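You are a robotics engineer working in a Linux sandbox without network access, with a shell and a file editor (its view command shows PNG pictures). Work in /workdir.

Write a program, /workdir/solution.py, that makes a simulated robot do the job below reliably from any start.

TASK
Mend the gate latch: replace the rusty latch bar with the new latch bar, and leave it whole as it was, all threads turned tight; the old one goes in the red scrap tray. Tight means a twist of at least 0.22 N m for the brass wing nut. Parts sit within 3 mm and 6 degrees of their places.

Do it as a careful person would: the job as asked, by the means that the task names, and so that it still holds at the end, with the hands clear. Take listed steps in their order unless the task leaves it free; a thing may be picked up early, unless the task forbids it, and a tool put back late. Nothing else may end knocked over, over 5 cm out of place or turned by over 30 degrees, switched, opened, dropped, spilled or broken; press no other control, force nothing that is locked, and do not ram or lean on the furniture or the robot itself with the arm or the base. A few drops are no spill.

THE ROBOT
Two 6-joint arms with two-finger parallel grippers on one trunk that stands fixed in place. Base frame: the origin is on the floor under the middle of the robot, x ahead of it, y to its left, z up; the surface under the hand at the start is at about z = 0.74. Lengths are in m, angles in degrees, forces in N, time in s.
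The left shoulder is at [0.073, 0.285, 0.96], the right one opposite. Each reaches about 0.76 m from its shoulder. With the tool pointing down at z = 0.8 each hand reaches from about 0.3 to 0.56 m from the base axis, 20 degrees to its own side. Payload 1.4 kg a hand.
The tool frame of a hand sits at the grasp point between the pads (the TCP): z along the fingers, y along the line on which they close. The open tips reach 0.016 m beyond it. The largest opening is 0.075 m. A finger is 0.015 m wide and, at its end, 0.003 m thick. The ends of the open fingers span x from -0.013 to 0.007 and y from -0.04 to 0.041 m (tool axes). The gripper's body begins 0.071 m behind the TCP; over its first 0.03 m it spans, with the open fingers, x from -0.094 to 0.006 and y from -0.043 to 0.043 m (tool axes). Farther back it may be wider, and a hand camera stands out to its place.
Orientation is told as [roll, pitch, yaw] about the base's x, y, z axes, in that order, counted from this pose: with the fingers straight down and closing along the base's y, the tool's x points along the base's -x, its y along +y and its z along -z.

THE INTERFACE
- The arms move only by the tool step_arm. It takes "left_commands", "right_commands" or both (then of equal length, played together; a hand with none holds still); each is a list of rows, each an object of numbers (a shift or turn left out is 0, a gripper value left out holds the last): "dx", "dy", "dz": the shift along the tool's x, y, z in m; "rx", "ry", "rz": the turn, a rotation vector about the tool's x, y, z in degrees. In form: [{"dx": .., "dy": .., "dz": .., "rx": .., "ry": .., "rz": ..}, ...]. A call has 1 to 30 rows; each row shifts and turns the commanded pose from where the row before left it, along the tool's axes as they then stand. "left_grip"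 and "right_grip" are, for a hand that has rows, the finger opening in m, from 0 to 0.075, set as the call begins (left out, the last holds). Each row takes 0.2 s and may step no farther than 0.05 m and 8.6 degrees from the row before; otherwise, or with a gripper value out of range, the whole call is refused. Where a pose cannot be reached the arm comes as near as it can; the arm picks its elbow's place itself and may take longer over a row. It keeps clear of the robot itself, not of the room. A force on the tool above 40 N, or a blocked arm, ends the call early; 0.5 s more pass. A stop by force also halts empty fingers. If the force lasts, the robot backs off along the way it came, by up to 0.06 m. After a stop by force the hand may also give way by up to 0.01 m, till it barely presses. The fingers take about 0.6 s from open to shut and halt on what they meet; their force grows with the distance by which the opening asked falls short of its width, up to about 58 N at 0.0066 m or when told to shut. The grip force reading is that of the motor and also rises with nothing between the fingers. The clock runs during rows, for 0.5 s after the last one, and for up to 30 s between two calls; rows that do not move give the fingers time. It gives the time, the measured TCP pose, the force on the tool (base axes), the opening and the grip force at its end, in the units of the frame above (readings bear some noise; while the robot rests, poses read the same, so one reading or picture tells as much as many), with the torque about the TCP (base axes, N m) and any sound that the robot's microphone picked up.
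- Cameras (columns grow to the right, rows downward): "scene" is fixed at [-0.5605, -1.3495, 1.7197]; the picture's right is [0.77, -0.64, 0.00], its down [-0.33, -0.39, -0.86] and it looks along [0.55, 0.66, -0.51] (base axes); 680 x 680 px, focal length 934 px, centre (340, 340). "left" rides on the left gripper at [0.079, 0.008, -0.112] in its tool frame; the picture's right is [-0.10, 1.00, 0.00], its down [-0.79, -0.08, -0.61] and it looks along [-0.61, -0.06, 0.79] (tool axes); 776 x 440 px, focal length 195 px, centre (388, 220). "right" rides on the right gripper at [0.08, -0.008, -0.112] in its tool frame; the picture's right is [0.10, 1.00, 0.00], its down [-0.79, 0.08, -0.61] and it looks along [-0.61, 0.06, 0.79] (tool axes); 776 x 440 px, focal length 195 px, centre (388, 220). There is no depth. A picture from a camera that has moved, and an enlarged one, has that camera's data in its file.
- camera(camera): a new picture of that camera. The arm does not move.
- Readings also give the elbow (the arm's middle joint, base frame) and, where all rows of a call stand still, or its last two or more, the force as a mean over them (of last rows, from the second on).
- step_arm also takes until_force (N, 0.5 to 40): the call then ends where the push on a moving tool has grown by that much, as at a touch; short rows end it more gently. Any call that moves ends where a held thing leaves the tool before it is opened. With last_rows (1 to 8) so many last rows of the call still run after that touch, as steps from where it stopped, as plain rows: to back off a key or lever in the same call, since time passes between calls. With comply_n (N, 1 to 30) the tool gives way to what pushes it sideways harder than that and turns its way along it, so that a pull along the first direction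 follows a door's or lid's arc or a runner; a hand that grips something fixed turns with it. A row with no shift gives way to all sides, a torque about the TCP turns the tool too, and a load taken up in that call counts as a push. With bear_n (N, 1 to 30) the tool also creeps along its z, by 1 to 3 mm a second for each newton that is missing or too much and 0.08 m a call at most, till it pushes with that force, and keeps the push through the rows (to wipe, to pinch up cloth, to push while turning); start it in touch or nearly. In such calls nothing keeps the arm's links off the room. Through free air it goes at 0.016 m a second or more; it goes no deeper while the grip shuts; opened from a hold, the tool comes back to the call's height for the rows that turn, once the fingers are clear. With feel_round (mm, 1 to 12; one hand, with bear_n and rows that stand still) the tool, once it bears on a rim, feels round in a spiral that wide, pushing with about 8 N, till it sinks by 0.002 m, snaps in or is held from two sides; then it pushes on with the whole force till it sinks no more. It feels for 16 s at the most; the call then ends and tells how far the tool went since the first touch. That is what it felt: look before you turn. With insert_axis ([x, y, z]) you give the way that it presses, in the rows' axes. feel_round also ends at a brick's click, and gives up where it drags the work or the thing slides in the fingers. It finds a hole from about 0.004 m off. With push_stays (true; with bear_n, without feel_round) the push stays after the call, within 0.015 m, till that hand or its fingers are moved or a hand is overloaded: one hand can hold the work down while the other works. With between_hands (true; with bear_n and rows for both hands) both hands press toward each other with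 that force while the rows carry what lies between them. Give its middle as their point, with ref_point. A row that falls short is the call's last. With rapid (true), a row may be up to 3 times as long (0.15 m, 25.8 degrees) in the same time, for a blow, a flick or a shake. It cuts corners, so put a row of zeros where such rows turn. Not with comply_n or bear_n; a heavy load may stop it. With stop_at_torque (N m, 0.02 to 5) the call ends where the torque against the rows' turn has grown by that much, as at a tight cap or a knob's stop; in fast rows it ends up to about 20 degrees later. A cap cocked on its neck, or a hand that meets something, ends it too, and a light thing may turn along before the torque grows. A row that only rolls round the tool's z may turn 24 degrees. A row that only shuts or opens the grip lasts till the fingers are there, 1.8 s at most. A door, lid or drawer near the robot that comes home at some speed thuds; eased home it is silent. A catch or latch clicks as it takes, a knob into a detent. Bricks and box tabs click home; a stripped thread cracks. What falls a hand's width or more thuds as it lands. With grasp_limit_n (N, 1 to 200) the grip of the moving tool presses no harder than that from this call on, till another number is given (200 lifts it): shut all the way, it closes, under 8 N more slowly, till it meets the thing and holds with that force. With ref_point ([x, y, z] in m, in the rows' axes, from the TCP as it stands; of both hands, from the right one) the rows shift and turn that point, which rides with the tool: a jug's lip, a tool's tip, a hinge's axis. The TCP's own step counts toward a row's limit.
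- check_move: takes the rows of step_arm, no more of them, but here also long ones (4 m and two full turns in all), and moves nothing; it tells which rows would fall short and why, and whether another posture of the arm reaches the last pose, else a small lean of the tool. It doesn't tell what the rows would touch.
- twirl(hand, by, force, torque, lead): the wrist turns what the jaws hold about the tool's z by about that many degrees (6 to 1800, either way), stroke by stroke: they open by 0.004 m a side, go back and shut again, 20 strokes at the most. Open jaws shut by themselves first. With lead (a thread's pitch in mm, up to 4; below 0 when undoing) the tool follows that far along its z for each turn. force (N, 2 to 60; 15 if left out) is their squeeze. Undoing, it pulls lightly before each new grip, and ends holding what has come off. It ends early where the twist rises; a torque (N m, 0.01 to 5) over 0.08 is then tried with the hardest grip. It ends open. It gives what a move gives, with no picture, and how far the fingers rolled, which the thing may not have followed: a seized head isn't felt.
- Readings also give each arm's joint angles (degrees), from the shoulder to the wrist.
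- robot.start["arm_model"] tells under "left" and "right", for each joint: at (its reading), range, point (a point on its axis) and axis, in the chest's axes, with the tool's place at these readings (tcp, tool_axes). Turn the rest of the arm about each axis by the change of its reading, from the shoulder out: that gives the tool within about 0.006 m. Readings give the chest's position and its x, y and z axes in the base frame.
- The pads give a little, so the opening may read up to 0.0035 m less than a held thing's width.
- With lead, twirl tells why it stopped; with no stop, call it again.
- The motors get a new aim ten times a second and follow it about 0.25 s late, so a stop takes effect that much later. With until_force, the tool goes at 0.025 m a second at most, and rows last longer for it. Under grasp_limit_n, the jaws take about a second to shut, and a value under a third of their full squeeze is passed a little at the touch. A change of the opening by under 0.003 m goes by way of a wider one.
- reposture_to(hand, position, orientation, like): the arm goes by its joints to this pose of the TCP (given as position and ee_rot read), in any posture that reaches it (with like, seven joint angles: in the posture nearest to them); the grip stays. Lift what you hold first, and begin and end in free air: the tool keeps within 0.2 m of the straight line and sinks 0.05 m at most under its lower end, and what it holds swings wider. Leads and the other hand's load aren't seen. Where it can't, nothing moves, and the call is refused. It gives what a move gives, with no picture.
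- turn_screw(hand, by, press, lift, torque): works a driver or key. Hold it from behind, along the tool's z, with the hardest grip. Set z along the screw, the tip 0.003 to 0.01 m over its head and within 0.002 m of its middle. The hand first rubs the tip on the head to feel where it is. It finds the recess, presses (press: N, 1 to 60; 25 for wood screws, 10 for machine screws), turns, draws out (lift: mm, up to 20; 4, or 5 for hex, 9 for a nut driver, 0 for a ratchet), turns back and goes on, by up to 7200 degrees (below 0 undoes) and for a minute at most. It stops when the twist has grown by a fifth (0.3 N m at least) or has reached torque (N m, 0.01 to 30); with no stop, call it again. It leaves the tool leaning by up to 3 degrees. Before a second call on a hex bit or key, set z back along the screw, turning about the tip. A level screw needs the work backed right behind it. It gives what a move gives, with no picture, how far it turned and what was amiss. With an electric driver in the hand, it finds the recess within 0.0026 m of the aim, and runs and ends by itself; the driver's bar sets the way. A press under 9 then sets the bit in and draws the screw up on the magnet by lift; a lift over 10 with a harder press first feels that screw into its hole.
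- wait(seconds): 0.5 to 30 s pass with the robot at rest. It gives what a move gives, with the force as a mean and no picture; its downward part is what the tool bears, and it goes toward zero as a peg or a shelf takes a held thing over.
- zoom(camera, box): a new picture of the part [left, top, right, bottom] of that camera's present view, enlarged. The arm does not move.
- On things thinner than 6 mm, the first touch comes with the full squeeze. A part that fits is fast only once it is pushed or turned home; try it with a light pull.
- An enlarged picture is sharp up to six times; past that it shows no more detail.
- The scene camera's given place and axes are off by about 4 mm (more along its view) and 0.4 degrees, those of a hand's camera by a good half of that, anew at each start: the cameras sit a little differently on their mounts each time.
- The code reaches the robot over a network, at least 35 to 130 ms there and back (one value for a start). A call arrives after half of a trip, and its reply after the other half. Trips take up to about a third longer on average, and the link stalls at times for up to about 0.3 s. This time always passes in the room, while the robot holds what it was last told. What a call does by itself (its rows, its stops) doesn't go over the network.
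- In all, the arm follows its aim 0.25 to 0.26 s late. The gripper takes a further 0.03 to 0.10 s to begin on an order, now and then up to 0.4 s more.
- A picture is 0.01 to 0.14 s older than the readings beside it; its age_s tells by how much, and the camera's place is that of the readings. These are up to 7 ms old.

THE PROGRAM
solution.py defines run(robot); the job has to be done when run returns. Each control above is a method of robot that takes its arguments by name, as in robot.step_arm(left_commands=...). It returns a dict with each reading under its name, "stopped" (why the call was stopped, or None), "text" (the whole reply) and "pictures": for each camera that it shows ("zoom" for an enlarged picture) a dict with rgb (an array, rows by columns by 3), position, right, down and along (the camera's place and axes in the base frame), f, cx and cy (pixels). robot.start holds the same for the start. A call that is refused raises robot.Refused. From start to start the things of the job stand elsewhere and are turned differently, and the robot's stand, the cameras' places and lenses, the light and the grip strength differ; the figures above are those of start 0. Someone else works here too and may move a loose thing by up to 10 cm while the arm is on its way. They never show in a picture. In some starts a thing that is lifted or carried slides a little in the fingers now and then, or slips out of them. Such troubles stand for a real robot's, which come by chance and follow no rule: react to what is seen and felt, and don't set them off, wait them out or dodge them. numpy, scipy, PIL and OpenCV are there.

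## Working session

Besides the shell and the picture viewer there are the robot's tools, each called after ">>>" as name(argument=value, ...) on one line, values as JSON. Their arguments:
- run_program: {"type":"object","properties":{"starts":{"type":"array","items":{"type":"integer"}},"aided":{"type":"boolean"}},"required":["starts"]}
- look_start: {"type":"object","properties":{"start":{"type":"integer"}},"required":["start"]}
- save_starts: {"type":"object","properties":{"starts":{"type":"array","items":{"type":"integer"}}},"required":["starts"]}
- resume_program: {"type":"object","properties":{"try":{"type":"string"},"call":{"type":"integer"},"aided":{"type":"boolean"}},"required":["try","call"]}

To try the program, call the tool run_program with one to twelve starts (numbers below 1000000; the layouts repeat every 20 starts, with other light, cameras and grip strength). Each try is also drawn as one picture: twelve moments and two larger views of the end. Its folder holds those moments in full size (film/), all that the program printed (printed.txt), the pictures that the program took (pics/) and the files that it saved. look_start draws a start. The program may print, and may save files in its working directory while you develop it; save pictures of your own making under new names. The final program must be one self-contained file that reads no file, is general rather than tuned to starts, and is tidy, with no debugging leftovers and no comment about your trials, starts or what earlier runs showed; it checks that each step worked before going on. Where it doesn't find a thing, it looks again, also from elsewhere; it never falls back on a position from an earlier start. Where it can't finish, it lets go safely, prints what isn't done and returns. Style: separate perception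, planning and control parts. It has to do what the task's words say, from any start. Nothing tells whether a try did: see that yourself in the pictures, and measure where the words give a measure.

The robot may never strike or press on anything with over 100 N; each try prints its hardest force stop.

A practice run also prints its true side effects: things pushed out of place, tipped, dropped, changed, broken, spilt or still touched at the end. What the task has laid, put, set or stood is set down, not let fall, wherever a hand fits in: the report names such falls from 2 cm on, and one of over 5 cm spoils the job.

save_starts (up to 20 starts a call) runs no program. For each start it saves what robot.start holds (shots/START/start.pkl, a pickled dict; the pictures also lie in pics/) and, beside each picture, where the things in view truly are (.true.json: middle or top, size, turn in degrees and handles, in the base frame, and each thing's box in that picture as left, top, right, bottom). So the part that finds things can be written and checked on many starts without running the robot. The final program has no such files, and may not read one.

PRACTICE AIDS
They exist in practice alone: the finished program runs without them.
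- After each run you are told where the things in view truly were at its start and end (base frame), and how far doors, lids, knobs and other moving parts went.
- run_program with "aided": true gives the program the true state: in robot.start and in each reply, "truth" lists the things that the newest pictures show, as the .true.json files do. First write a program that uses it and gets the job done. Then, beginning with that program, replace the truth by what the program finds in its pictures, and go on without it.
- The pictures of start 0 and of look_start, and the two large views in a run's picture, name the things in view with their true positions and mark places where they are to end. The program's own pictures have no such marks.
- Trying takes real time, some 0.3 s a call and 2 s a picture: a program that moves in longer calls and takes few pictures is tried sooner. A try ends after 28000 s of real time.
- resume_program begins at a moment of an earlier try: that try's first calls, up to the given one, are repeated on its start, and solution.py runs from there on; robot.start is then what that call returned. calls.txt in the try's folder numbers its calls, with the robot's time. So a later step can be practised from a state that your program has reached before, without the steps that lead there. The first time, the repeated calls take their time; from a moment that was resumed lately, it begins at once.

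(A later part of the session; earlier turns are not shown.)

```bash
cd /workdir && ls -la . src && cat mk.sh && wc -l src/*.py
```

```text
.:
total 160
drwxr-xr-x  7 agent agent  4096 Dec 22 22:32 .
drwxr-xr-x 22 root  root   4096 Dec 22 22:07 ..
-rw-r--r--  1 agent agent   520 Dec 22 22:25 F.pkl
-rw-r--r--  1 agent agent  5190 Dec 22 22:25 P1.pkl
-rw-r--r--  1 agent agent  4259 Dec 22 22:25 ba.py
-rw-r--r--  1 agent agent   835 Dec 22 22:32 dev.py
-rw-r--r--  1 agent agent  3529 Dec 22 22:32 exp1.py
-rw-r--r--  1 agent agent   111 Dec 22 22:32 mk.sh
-rw-r--r--  1 agent agent   688 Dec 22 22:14 mont.py
drwxr-xr-x  2 agent agent  4096 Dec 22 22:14 pics
-rw-r--r--  1 agent agent  2709 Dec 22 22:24 pm.py
-rw-r--r--  1 agent agent  4922 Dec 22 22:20 poses3.pkl
drwxr-xr-x 15 agent agent  4096 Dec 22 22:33 runs
drwxr-xr-x 22 agent agent  4096 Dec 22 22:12 shots
-rw-r--r--  1 agent agent 34942 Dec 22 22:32 solution.py
drwxr-xr-x  2 agent agent  4096 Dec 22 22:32 src
drwxr-xr-x  3 agent agent  4096 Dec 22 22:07 start0
-rw-r--r--  1 agent agent   749 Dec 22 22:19 t1.py
-rw-r--r--  1 agent agent   523 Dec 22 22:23 t2.py
-rw-r--r--  1 agent agent   256 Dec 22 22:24 t3.py
-rw-r--r--  1 agent agent  1831 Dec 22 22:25 t4.py
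-rw-r--r--  1 agent agent  2246 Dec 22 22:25 t5.py
-rw-r--r--  1 agent agent  1105 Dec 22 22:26 t6.py
-rw-r--r--  1 agent agent  2069 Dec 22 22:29 t7.py
-rw-r--r--  1 agent agent  1296 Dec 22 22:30 t8.py
-rw-r--r--  1 agent agent   361 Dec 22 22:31 t9.py
-rw-r--r--  1 agent agent  1059 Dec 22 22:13 tab.py
-rw-r--r--  1 agent agent  1823 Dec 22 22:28 util.py

src:
total 48
drwxr-xr-x 2 agent agent 4096 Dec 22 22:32 .
drwxr-xr-x 7 agent agent 4096 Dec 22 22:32 ..
-rw-r--r-- 1 agent agent 7178 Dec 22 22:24 a_geometry.py
-rw-r--r-- 1 agent agent 1785 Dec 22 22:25 b_kin.py
-rw-r--r-- 1 agent agent 2981 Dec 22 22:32 b_models.py
-rw-r--r-- 1 agent agent 6681 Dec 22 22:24 c_fit.py
-rw-r--r-- 1 agent agent 4066 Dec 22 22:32 d_scene.py
-rw-r--r-- 1 agent agent 1095 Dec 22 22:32 f_plan.py
-rw-r--r-- 1 agent agent 6774 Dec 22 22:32 g_arm.py
cd /workdir; (for f in src/*.py "$@"; do cat $f; echo; echo; done) > solution.py; python3 -c "import solution"
  188 src/a_geometry.py
   40 src/b_kin.py
   68 src/b_models.py
  133 src/c_fit.py
   87 src/d_scene.py
   27 src/f_plan.py
  135 src/g_arm.py
  678 total
```

```bash
cd /workdir && cat src/a_geometry.py src/b_kin.py src/b_models.py
```

```text
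"""Mend the gate latch: swap the rusty bar for the new one and screw the latch together again.

The hand cameras measure every part against a solid model of it. The latch board is the
reference from which each arm learns how far its true pose lies from its readings.
"""
import itertools

import cv2
import numpy as np
from scipy.spatial import ConvexHull
from scipy.spatial.transform import Rotation

# ======================================================================================
# Geometry: poses are 4 x 4 matrices in metres, angles are in degrees unless told otherwise
# ======================================================================================

MM = 0.001
DEG = np.pi / 180
FINGERS_DOWN = np.diag([-1.0, 1.0, -1.0, 1.0])


def frame(rotation, position):
    pose = np.eye(4)
    pose[:3, :3], pose[:3, 3] = rotation, position
    return pose


def shift(x=0.0, y=0.0, z=0.0):
    return frame(np.eye(3), (x, y, z))


def rodrigues(vector):
    return cv2.Rodrigues(np.array(vector, float))[0]


def turn(x=0.0, y=0.0, z=0.0):
    return frame(rodrigues(np.array([x, y, z]) * DEG), 0.0)


def planar(x, y, z, yaw):
    return shift(x, y, z) @ turn(z=yaw)


def inverse(pose):
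    return frame(pose[:3, :3].T, -pose[:3, :3].T @ pose[:3, 3])


def apply(pose, points):
    return np.asarray(points, float) @ pose[:3, :3].T + pose[:3, 3]


def from_vector(vector):
    """The pose for a shift and a rotation vector in radians."""
    return frame(rodrigues(vector[3:]), vector[:3])


def to_vector(pose):
    return np.r_[pose[:3, 3], Rotation.from_matrix(pose[:3, :3]).as_rotvec()]


def difference(goal, pose):
    """Shift and rotation vector, in the outer frame's axes, that take pose to goal."""
    return to_vector(frame(goal[:3, :3] @ pose[:3, :3].T, goal[:3, 3] - pose[:3, 3]))


def displaced(pose, vector):
    return frame(rodrigues(vector[3:]) @ pose[:3, :3], pose[:3, 3] + vector[:3])


def yaw_of(pose):
    return np.arctan2(pose[1, 0] - pose[0, 1], pose[0, 0] + pose[1, 1]) / DEG


def tilt_of(pose):
    return np.arccos(np.clip(pose[2, 2], -1, 1)) / DEG


def wrap(angle, period=360.0):
    return (angle + period / 2) % period - period / 2


def unit(vectors):
    return vectors / (np.linalg.norm(vectors, axis=-1, keepdims=True) + 1e-12)


def orthonormal(matrix):
    left, _, right = np.linalg.svd(matrix)
    return left @ right


def spread(across, height, tilt, yaw):
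    """Standard deviations of a pose, given in millimetres and degrees."""
    return np.array([across * MM, across * MM, height * MM, tilt * DEG, tilt * DEG, yaw * DEG])


class Solid:
    """A rigid body made of convex pieces (corners in mm), with points along its edges.

    rims lists the mouths of its bores as (x, y, z, radius, facing up or down)."""

    def __init__(self, pieces, rims=(), spacing=2.0):
        self.corners = [np.asarray(piece, float) * MM for piece in pieces]
        hulls = [ConvexHull(corners) for corners in self.corners]
        self.planes = [np.unique(hull.equations.round(7), axis=0) for hull in hulls]
        samples = np.array([s for hull in hulls for s in self._edges(hull, spacing * MM)])
        point, _, one, two = samples.transpose(1, 0, 2)
        probes = (one + two, one - two, two - one)
        filled = sum(self.contains(point + 0.1 * MM * unit(p)).astype(int) for p in probes)
        self.kept = filled % 2 == 0
        samples = list(samples[self.kept]) + [s for rim in rims for s in self._rim(*rim)]
        self.points, self.tangents, self.face_a, self.face_b = np.array(samples).transpose(1, 0, 2)
        self.sharp = np.sum(self.face_a * self.face_b, axis=1) < 0.5

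    @staticmethod
    def _edges(hull, spacing):
        for face, neighbours in enumerate(hull.neighbors):
            for corner, other in enumerate(neighbours):
                one, two = hull.equations[face, :3], hull.equations[other, :3]
                if other > face and one @ two < 0.9995:
                    start, end = hull.points[np.delete(hull.simplices[face], corner)]
                    count = max(1, round(np.linalg.norm(end - start) / spacing))
                    for share in (np.arange(count) + 0.5) / count:
                        yield start + share * (end - start), unit(end - start), one, two

    @staticmethod
    def _rim(x, y, z, radius, facing):
        for cos, sin in circle(1.0, count=24):
            point = np.array([x + radius * cos, y + radius * sin, z]) * MM
            yield np.array([point, (-sin, cos, 0), (0, 0, facing), (-cos, -sin, 0)])

    def contains(self, points):
        depths = [(points @ p[:, :3].T + p[:, 3]).max(axis=1) for p in self.planes]
        return np.min(depths, axis=0) < 0

    def hides(self, eye, points, margin=-0.05 * MM):
        """Which points lie behind the body, grown by margin, as seen from eye."""
        hidden = np.zeros(len(points), bool)
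        rays = points - eye
        directions = unit(rays)
        for corners, planes in zip(self.corners, self.planes):
            middle = corners.mean(axis=0) - eye
            radius = np.linalg.norm(corners - eye - middle, axis=1).max() + abs(margin)
            near = np.flatnonzero(middle @ middle - (directions @ middle) ** 2 < radius ** 2)
            slope = rays[near] @ planes[:, :3].T + 1e-15
            crossing = (margin - planes[:, :3] @ eye - planes[:, 3]) / slope
            enters = np.where(slope < 0, crossing, 0.0).max(axis=1)
            leaves = np.where(slope > 0, crossing, 1.0).min(axis=1)
            hidden[near[enters < leaves]] = True
        return hidden

    def visible_edges(self, eye):
        """Indices of the points on contours and sharp creases that can be seen from eye."""
        sight = eye - self.points
        front_a = np.sum(sight * self.face_a, axis=1) > 0
        front_b = np.sum(sight * self.face_b, axis=1) > 0
        index = np.flatnonzero((front_a != front_b) | (front_a & self.sharp))
        return index[~self.hides(eye, self.points[index])]


def circle(radius, x=0.0, y=0.0, count=32):
    angle = np.arange(count) * 2 * np.pi / count
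    return np.c_[x + radius * np.cos(angle), y + radius * np.sin(angle)]


def mirrored(half):
    """The outline, symmetric about the x axis, of which half is the upper side."""
    return np.array(list(half) + [(x, -y) for x, y in reversed(half) if y], float)


def inset(outline, distance):
    sides = unit(np.roll(outline, -1, axis=0) - outline)
    inward = np.c_[-sides[:, 1], sides[:, 0]]
    inward *= np.sign(inward[0] @ (np.mean(outline, axis=0) - outline[0]))
    previous = np.roll(inward, 1, axis=0)
    mitre = (inward + previous) / (1 + np.sum(inward * previous, axis=1))[:, None]
    return outline + distance * mitre


def prism(outline, bottom, top, bevel=0.0):
    levels = [(outline, bottom + bevel), (outline, top - bevel)]
    if bevel:
        levels += [(inset(np.array(outline, float), bevel), z) for z in (bottom, top)]
    return [(x, y, z) for ring, z in levels for x, y in ring]


def lathe(profile, x=0.0, y=0.0):
    """A round piece about an upright axis, from (radius, height) pairs."""
    return [(u, v, z) for radius, z in profile for u, v in circle(radius, x, y)]
class Kinematics:
    """The joint chain of one arm. Joint angles are in radians."""

    JOINTS = [0, 1, 3, 4, 5, 6]

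    def __init__(self, model, chest):
        def listed(key):
            return np.array(model[key], float)[self.JOINTS]

        self.home = listed("at") * DEG
        self.limits = listed("range").T * DEG
        self.points = apply(chest, listed("point"))
        self.axes = unit(listed("axis")) @ chest[:3, :3].T
        self.tool = chest @ frame(orthonormal(np.transpose(model["tool_axes"])), model["tcp"])

    def chain(self, joints):
        """The tool's pose, and a point and the direction of each joint's axis."""
        pose, points, axes = np.eye(4), [], []
        for point, axis, angle in zip(self.points, self.axes, joints - self.home):
            points.append(apply(pose, point))
            axes.append(pose[:3, :3] @ axis)
            rotation = rodrigues(axis * angle)
            pose = pose @ frame(rotation, point - rotation @ point)
        return pose @ self.tool, np.array(points), np.array(axes)

    def forward(self, joints):
        """The tool's pose and its Jacobian."""
        pose, points, axes = self.chain(joints)
        return pose, np.c_[np.cross(axes, pose[:3, 3] - points), axes].T

    def solve(self, goal, joints):
        """Joint angles near the given ones for a tool pose, and whether they reach it."""
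        for _ in range(30):
            pose, jacobian = self.forward(joints)
            error = difference(goal, pose)
            if np.abs(error).max() < 1e-5:
                return joints, True
            step = np.linalg.solve(jacobian.T @ jacobian + 1e-5 * np.eye(6), jacobian.T @ error)
            joints = joints + step * min(1.0, 0.5 / (np.abs(step).max() + 1e-12))
        return joints, False
# ======================================================================================
# The things of the job. Each has its origin in its underside, with z up
# ======================================================================================

TABLE = 0.74
WOOD = 28 * MM
STUD_TOP = 63.4 * MM
STUDS = {"pivot": (-125, 0), "near": (55, -34), "far": (55, 34)}
KNOB = 100 * MM
TRAY_FLOOR = 4 * MM


def block(x0, x1, y0, y1, z0, z1):
    return list(itertools.product((x0, x1), (y0, y1), (z0, z1)))


def board_model():
    pieces = [prism(mirrored([(-164.9, 64.8), (164.9, 64.8)]), 0.6, 27.2, 0.9),
              prism(mirrored([(-158, 0), (-140, 26), (23, 26)]), 28, 30.9, 0.6),
              prism(mirrored([(19.9, 26), (40.1, 52), (70, 52), (110.1, 0)]), 28, 30.9, 0.6)]
    for name, (x, y) in STUDS.items():
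        post = 37 if name == "pivot" else 46
        pieces += [prism(circle(10.9, x, y), 30.9, post),
                   lathe([(4, post), (4, 62.6), (3.2, STUD_TOP / MM)], x, y)]
    return Solid(pieces, spacing=4)


def bar_model():
    return Solid([prism(circle(15), 0, 8),
                  prism(mirrored([(8, 10.9), (241, 10.9), (245, 6.9)]), 0, 8, 0.6),
                  prism(circle(7, 100), 8, 18.7),
                  lathe([(7, 18.4), (11, 19.9), (11, 32), (5.9, 37)], 100)],
                 [(0, 0, 8, 4.35, 1)], spacing=3)


def rosette_model():
    lobes = np.add.outer(np.arange(8) * 45, [-4, 4]).ravel() * DEG
    return Solid([prism(19.2 * np.c_[np.cos(lobes), np.sin(lobes)], 0, 8, 0.8)],
                 [(0, 0, 8, 4.35, 1)])


def strap_model():
    ends = [prism(circle(13, 0, y), 0, 8) for y in (-34, 34)]
    return Solid(ends + [prism(mirrored([(-8.95, 28), (8.95, 28)]), 0, 8, 0.6)],
                 [(0, y, 8, 4.35, 1) for y in (-34, 34)])


def nut_model():
    wing = [(7, 2.5), (13.75, 5.25), (17.85, 12), (16.7, 20), (12.2, 20.85), (6.5, 10.1)]
    wings = [[(side * x, y, z) for x, z, y in prism(wing, -2.06, 2.06, 0.4)] for side in (-1, 1)]
    return Solid([prism(circle(8.55), 0, 11.2)] + wings,
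                 [(0, 0, 11.2, 4.15, 1), (0, 0, 0, 4.15, -1)], spacing=1.5)


def finger_model(side):
    levels = [[(5.1, 0, 15), (-6.3, 0, 15), (6.0, 2.45, 15), (-6.3, 2, 15)],
              [(5.9, 0.65, -11.4), (-29.5, 0.65, -11.4), (5.3, 7.75, -11.4), (-29.5, 3, -11.4)],
              [(5.4, 3.9, -57.5), (-45.8, 3.9, -57.5), (6.0, 26.2, -57.5), (-45.8, 5, -57.5)]]
    return Solid([np.array(a + b) * (1, side, 1) for a, b in zip(levels, levels[1:])], spacing=1)


BOARD, BAR, ROSETTE, STRAP, NUT = (board_model(), bar_model(), rosette_model(), strap_model(),
                                   nut_model())
FINGERS = {side: finger_model(side) for side in (-1, 1)}
PALM = Solid([block(-94, 9, -66, 66, -220, -53)])
TRAY = Solid([block(-54.5, 54.5, -150, 150, 0, 29)], spacing=5)
LEAFLET = Solid([[(x, y + back, z) for x in (-210, 210) for y, z in ((-55, 0), (17, 297))
                  for back in (0, 1)]], spacing=6)
```

```bash
cd /workdir && cat src/c_fit.py src/d_scene.py src/f_plan.py src/g_arm.py
```

```text
# ======================================================================================
# Perception
# ======================================================================================


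class View:
    """One picture. Its methods take points and poses in the camera's own frame."""

    def __init__(self, picture):
        self.rgb = np.asarray(picture["rgb"], np.float32)
        self.focal = picture["f"]
        self.centre = np.array([picture["cx"], picture["cy"]]) - 0.5
        axes = np.column_stack([picture[key] for key in ("right", "down", "along")])
        self.read_pose = frame(orthonormal(axes), picture["position"])
        self.pose = self.read_pose
        self.blinds = []
        self._blurred = {}

    def project(self, points):
        return self.focal * points[..., :2] / np.maximum(points[..., 2:], 1e-3) + self.centre

    def inside(self, pixels, border=3):
        size = np.array(self.rgb.shape[1::-1]) - 1
        return np.all((pixels >= border) & (pixels <= size - border), axis=-1)

    def shows(self, points, others=()):
        """Which points are in the picture and hidden neither by the hand nor by others."""
        seen = self.inside(self.project(points)) & (points[:, 2] > 0.02)
        bodies = self.blinds + [(solid, pose, 0.6 * MM) for solid, pose in others]
        for solid, pose, margin in bodies:
            back = inverse(pose)
            seen[seen] = ~solid.hides(back[:3, 3], apply(back, points[seen]), margin)
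        return seen

    def features(self, pixels, blur):
        """Brightness and two colour differences at a 2-D array of pixel places."""
        level = max(0, round(2 * np.log2(blur / 0.7)))
        if level not in self._blurred:
            smooth = cv2.GaussianBlur(self.rgb, (0, 0), 0.7 * 2 ** (level / 2))
            mix = np.array([[0.33, 0.34, 0.33], [1.0, -1.0, 0.0], [0.5, 0.5, -1.0]], np.float32)
            self._blurred[level] = smooth @ mix.T
        return sample(self._blurred[level], pixels)


def sample(image, pixels):
    pixels = pixels.astype(np.float32)
    return cv2.remap(image, pixels[..., 0], pixels[..., 1], cv2.INTER_LINEAR,
                     borderMode=cv2.BORDER_REPLICATE)


class EdgeMatches:
    """A solid's visible edge points in a view, each with the picture's edges near it."""

    CHOICES = 4

    def __init__(self, view, solid, pose, others, reach):
        self.view = view
        index = solid.visible_edges(inverse(pose)[:3, 3])
        self.index = index[view.shows(apply(pose, solid.points[index]), others)]
        self.points = solid.points[self.index]
        if len(self.points) < 8:
            self.points = self.points[:0]
            return
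        seen = apply(pose, self.points)
        self.pixels = view.project(seen)
        ahead = apply(pose, self.points + 0.1 * MM * solid.tangents[self.index])
        along = unit(view.project(ahead) - self.pixels)
        self.normals = np.c_[-along[:, 1], along[:, 0]]
        self.scale = view.focal / seen[:, 2]
        self.step = np.maximum(0.5, reach * self.scale / 12)
        self.offsets, self.strength = self._scan(along)

    def _scan(self, along):
        ticks = np.arange(-14, 15) * self.step[:, None]
        line = self.pixels[:, None] + ticks[..., None] * self.normals[:, None]
        aside = np.maximum(1.5, self.step)[:, None, None]
        blur = 0.6 * np.median(self.step)
        before, middle, after = (self.view.features(line + side * aside * along[:, None], blur)
                                 for side in (-1, 0, 1))
        profile = (before + middle + after) / 3
        across = np.linalg.norm(profile[:, 2:] - profile[:, :-2], axis=2) / self.step[:, None]
        lengthwise = np.linalg.norm((after - before) / aside, axis=2)[:, 1:-1]
        left, peak, right = across[:, :-2], across[:, 1:-1], across[:, 2:]
        is_edge = (peak > left) & (peak >= right) & (peak > 1.8 * lengthwise[:, 1:-1])
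        contrast = is_edge * peak * max(1.0, blur) / (profile[:, 2:-2, 0] + 60)
        fine = 0.5 * (left - right) / np.minimum(left - 2 * peak + right, -1e-9)
        places = ticks[:, 2:-2] + np.clip(fine, -1, 1) * self.step[:, None]
        best = np.argsort(-contrast, axis=1)[:, :self.CHOICES]
        contrast = np.take_along_axis(contrast, best, axis=1)
        strength = contrast ** 3 / (contrast ** 3 + 0.04 ** 3)
        strength *= np.sqrt(contrast / (contrast[:, :1] + 1e-9))
        return np.take_along_axis(places, best, axis=1), strength

    def linearise(self, pose, tolerance):
        """Gaps in metres to the likeliest edges, their weights, and their slopes by the pose."""
        seen = apply(pose, self.points)
        moved = np.sum((self.view.project(seen) - self.pixels) * self.normals, axis=1)
        gaps = self.offsets - moved[:, None]
        width = np.maximum(tolerance * self.scale, 0.7)[:, None]
        likely = self.strength * np.exp(-0.5 * (gaps / width) ** 2)
        choice = np.arange(len(gaps)), likely.argmax(axis=1)
        deeper = -np.sum(self.normals * seen[:, :2], axis=1) / seen[:, 2]
        slope = np.c_[self.normals, deeper] @ pose[:3, :3]
        return gaps[choice] / self.scale, likely[choice], np.c_[slope, np.cross(self.points, slope)]


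class Fit:
    """A measured pose, the share of the model's edges that were found, and its certainty."""

    def __init__(self, pose, support=0.0, count=0, information=np.zeros((6, 6))):
        self.pose, self.support, self.count, self.information = pose, support, count, information


def fit_solid(view, solid, guess, sigma, reach, others=(), start=None):
    """Lay a solid's edges on those of the picture, seeking up to reach from where it starts.

    guess and sigma tell what is known beforehand of its pose in the camera's frame."""
    pose = guess if start is None else start
    prior = np.diag(sigma ** -2.0)
    stages = max(2, int(np.ceil(np.log2(reach / MM))) + 1)
    for span in np.geomspace(reach, 1.2 * MM, stages):
        matches = EdgeMatches(view, solid, pose, others, span)
        count = len(matches.points)
        if not count:
            return Fit(pose)
        noise = np.hypot(0.1 * MM, 0.3 / matches.scale) * np.sqrt(1 + count / 30)
        for tolerance in span * np.array([0.6, 0.5, 0.4, 0.3, 0.25, 0.25]):
            gaps, weights, slopes = matches.linearise(pose, tolerance)
            weighted = slopes.T * weights / noise ** 2
            information = weighted @ slopes
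            pull = weighted @ gaps + prior @ to_vector(inverse(pose) @ guess)
            pose = pose @ from_vector(np.linalg.solve(information + prior, pull))
    return Fit(pose, float(np.mean(np.minimum(1.0, 2 * weights))), count, information)
class Calibration:
    """A Kalman filter for the board's place and for the errors of both arms' readings.

    Each arm has joint offsets, joint play, a passing error that fades as the arm moves away
    from where it last saw the board, and an error of its camera's mount."""

    SIDES = ("left", "right")
    PRIORS = {"offset": np.array([1.2, 1.2, 1.5, 2.5, 2.2, 2.2]) * DEG,
              "play": np.array([0.06, 0.03, 0.03, 0.03, 0.08, 0.08]) * DEG,
              "passing": np.array([0.08, 0.15, 0.2, 0.2, 0.12, 0.12]) * DEG,
              "mount": spread(1.8, 1.8, 0.15, 0.15)}
    FADE = 25 * DEG

    def __init__(self):
        self.at, deviations = {}, [np.array([0.5, 0.5, 3.0])]
        for count, (side, name) in enumerate(itertools.product(self.SIDES, self.PRIORS)):
            self.at[side, name] = slice(3 + 6 * count, 9 + 6 * count)
            deviations.append(self.PRIORS[name])
        self.covariance = np.diag(np.concatenate(deviations) ** 2)
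        self.state = np.zeros(len(self.covariance))
        self.last_joints = {side: np.zeros(6) for side in self.SIDES}
        for side in self.SIDES:
            self.state[self.at[side, "play"]] = np.array([0.15, 0, 0, 0, 0.05, 0.05]) * DEG

    @property
    def board(self):
        return planar(self.state[0], self.state[1], TABLE, self.state[2] / DEG)

    def reset_board(self, pose):
        self.state[:3] = pose[0, 3], pose[1, 3], yaw_of(pose) * DEG
        self.covariance[:3], self.covariance[:, :3] = 0.0, 0.0
        self.covariance[:3, :3] = np.diag([0.05, 0.05, 0.3]) ** 2

    def _fade(self, side, joints):
        return np.exp(-np.linalg.norm(joints - self.last_joints[side]) / self.FADE)

    def joint_error(self, side, joints, play):
        """True minus read joint angles; play tells which way each joint last moved."""
        offset, slack, passing = (self.state[self.at[side, name]]
                                  for name in ("offset", "play", "passing"))
        return offset - slack * play + self._fade(side, joints) * passing

    def mount(self, arm):
        return displaced(arm.given_mount, self.state[self.at[arm.side, "mount"]])

    def camera(self, arm):
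        return arm.pose @ self.mount(arm)

    def advance(self, arm):
        """Carry the passing error over to the arm's present posture."""
        where, fade = self.at[arm.side, "passing"], 0.9 * self._fade(arm.side, arm.joints)
        self.state[where] *= fade
        self.covariance[where] *= fade
        self.covariance[:, where] *= fade
        self.covariance[where, where] += (1 - fade ** 2) * np.diag(self.PRIORS["passing"] ** 2)
        self.last_joints[arm.side] = arm.joints

    def _slopes(self, predict):
        back, columns = inverse(predict()), []
        for index in range(len(self.state)):
            self.state[index] += 1e-5
            columns.append(to_vector(back @ predict()) / 1e-5)
            self.state[index] -= 1e-5
        return np.transpose(columns)

    def uncertainty(self, predict):
        slopes = self._slopes(predict)
        return np.sqrt(np.diag(slopes @ self.covariance @ slopes.T))

    def update(self, predict, fit, gate=np.inf):
        """Take in a measurement of the pose that predict() gives, unless it is too far off."""
        noise = np.linalg.inv(fit.information + np.eye(6))
        noise += np.diag(spread(0.03, 0.05, 0.03, 0.02) ** 2)
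        before = self.state.copy()
        for _ in range(2):
            slopes = self._slopes(predict)
            surprise = to_vector(inverse(predict()) @ fit.pose) + slopes @ (self.state - before)
            weight = np.linalg.inv(slopes @ self.covariance @ slopes.T + noise)
            gain = self.covariance @ slopes.T @ weight
            self.state = before + gain @ surprise
        self.surprise = np.sqrt(surprise @ weight @ surprise)
        if self.surprise > gate:
            self.state = before
            return False
        self.covariance -= gain @ slopes @ self.covariance
        self.covariance = (self.covariance + self.covariance.T) / 2
        return True
# ======================================================================================
# Planning
# ======================================================================================

PLAY = 0.15 * DEG


def hand_angles(pose):
    """Roll, lean and yaw of a tool pose."""
    return Rotation.from_matrix((pose @ FINGERS_DOWN)[:3, :3]).as_euler("xyz", degrees=True)


def hand_pose(position, angles):
    rotation = Rotation.from_euler("xyz", angles, degrees=True).as_matrix()
    return frame(rotation, position) @ FINGERS_DOWN


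def interpolate(poses, stride=0.03, swing=6.5):
    """Evenly spaced tool poses after the first; a level load stays level between them."""
    path = []
    for start, end in zip(poses, poses[1:]):
        way, angles = end[:3, 3] - start[:3, 3], hand_angles(start)
        change = hand_angles(end) - angles
        count = int(max(np.linalg.norm(way) / stride, np.linalg.norm(change) / swing)) + 1
        path += [hand_pose(start[:3, 3] + share * way, angles + share * change)
                 for share in np.arange(1, count + 1) / count]
    return path
# ======================================================================================
# Control
# ======================================================================================


class Trouble(Exception):
    """A step did not work."""


class Arm:
    """One arm, driven in true poses: it makes up for its readings' errors and its friction."""

    FRICTION = np.array([0.25, 0.55, 0.5, 0.33, 0.2, 0.27]) * DEG
    STIFFNESS = np.array([80.0, 80.0, 80.0, 40.0, 10.0, 10.0])

    def __init__(self, robot, side, calibration):
        self.robot, self.side, self.calibration = robot, side, calibration
        start = robot.start
        chest = frame(orthonormal(np.transpose(start["chest axes"])), start["chest position"])
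        self.kinematics = Kinematics(start["arm_model"][side], chest)
        self._read(start)
        self.given_mount = inverse(self.read_pose) @ View(start["pictures"][side]).read_pose
        self.command = self.joints
        self.play, self.drive, self.sag = np.zeros(6), np.zeros(6), np.zeros(6)
        self.friction = self.FRICTION.copy()
        self.aim = self.pose
        self.held = None

    def _read(self, reply):
        def reading(name):
            return np.array(reply[f"{self.side}_{name}"], float)

        rotation = Rotation.from_euler("xyz", reading("ee_rot"), degrees=True).as_matrix()
        self.read_pose = frame(rotation, reading("position")) @ FINGERS_DOWN
        listed = reading("joint angles")[Kinematics.JOINTS] * DEG
        self.joints, _ = self.kinematics.solve(self.read_pose, listed)
        self.opening = float(reading("opening"))
        self.squeeze = float(reading("gripper_force"))
        self.force, self.torque = reading("wrist_force"), reading("ft_torque")

    @property
    def true_joints(self):
        return self.joints + self.calibration.joint_error(self.side, self.joints, self.play)

    @property
    def pose(self):
        return self.kinematics.chain(self.true_joints)[0]

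    def to_readings(self, true_joints, play=0.0):
        rough = true_joints - self.calibration.joint_error(self.side, true_joints, play)
        return true_joints - self.calibration.joint_error(self.side, rough, play)

    def _send(self, commands, grip=None, **options):
        """Play joint commands as one call. Tells whether it ran as given."""
        poses = [self.kinematics.chain(joints)[0] for joints in [self.command] + commands]
        steps = [to_vector(inverse(a) @ b) / [1, 1, 1, DEG, DEG, DEG]
                 for a, b in zip(poses, poses[1:])]
        options[f"{self.side}_commands"] = [
            dict(zip(("dx", "dy", "dz", "rx", "ry", "rz"), step.round(7).tolist())) for step in steps]
        if grip is not None:
            options[f"{self.side}_grip"] = float(grip)
        passed = self.joints
        reply = self.robot.step_arm(**options)
        self._read(reply)
        whole = not reply["stopped"] and "out of reach" not in reply["text"]
        for joints in commands[:-1] if whole else []:
            reached = np.clip(passed, joints - 2 * self.friction, joints + 2 * self.friction)
            self.play, passed = np.clip(self.play + (reached - passed) / PLAY, -1, 1), reached
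        self.play = np.clip(self.play + (self.joints - passed) / PLAY, -1, 1)
        self.command = commands[-1] if whole else self.joints
        if not whole:
            self.aim = self.pose
        return whole

    def follow(self, poses, push=None, **options):
        """Run through true poses, one a row; push is a force to press with on the way."""
        true, _ = self.kinematics.solve(self.aim, self.true_joints)
        first, play, commands = true, self.play, []
        for pose in poses:
            previous, (true, reached) = true, self.kinematics.solve(pose, true)
            if not reached:
                raise Trouble("a pose is out of reach")
            play = np.clip(play + (true - previous) / (0.05 * DEG), -1, 1)
            self.drive = np.clip(self.drive + (true - previous) / (0.08 * DEG), -1, 1)
            commands.append(self.to_readings(true, play) + self.sag + self.friction * self.drive)
            if push is not None:
                commands[-1] += self.kinematics.forward(true)[1][:3].T @ push / self.STIFFNESS
        self.aim = poses[-1]
        for index in range(0, len(commands), 30):
            if not self._send(commands[index:index + 30], **options):
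                return False
        return True

    def hold_still(self, rows=1, **options):
        return self._send([self.command] * rows, **options)

    def _learn_friction(self, before):
        """Each joint that has just moved freely rests at one edge of its friction band."""
        moved = (self.joints - before) * self.drive > 0.05 * DEG
        excess = self.command - self.joints - self.sag - self.friction * self.drive
        stuck = excess * self.drive > 0
        excess = np.clip(excess, -0.4 * DEG, 0.4 * DEG) * ((moved | stuck) & (np.abs(self.drive) == 1))
        self.sag = np.clip(self.sag + 0.4 * excess, -2 * DEG, 2 * DEG)
        self.friction = np.clip(self.friction + 0.3 * excess * self.drive,
                                0.4 * self.FRICTION, 3 * self.FRICTION)

    def miss(self, goal, points=((0.0, 0.0, 0.0),)):
        """How far the worst of some points of the tool is from its goal; height counts less."""
        gaps = (apply(goal, points) - apply(self.pose, points)) * [1, 1, 0.6]
        return np.linalg.norm(gaps, axis=1).max()

    def settle(self, goal, tolerance, points=((0.0, 0.0, 0.0),), tries=8):
        """Nudge the joints, each across its friction band, till the tool rests at goal."""
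        target, _ = self.kinematics.solve(goal, self.true_joints)
        levers = np.linalg.norm(self.kinematics.forward(target)[1][:3], axis=0) + 0.05
        self.aim = goal
        for _ in range(tries):
            if self.miss(goal, points) < tolerance:
                return True
            error, before = target - self.true_joints, self.joints
            self.drive = np.sign(error) * (np.abs(error) * levers > 0.35 * tolerance)
            wanted = np.where(self.drive, self.to_readings(target, self.drive), self.joints)
            self._send([wanted + self.sag + self.friction * self.drive])
            self._learn_friction(before)
        return self.miss(goal, points) < tolerance

    def move(self, goals, tolerance=None, stride=0.03, **options):
        """Go along straight lines through free air."""
        poses = interpolate([self.aim] + list(goals), stride)
        before = self.joints
        if not self.follow(poses, **options):
            raise Trouble("the arm was stopped on its way")
        self._learn_friction(before)
        if tolerance:
            self.settle(goals[-1], tolerance)
```

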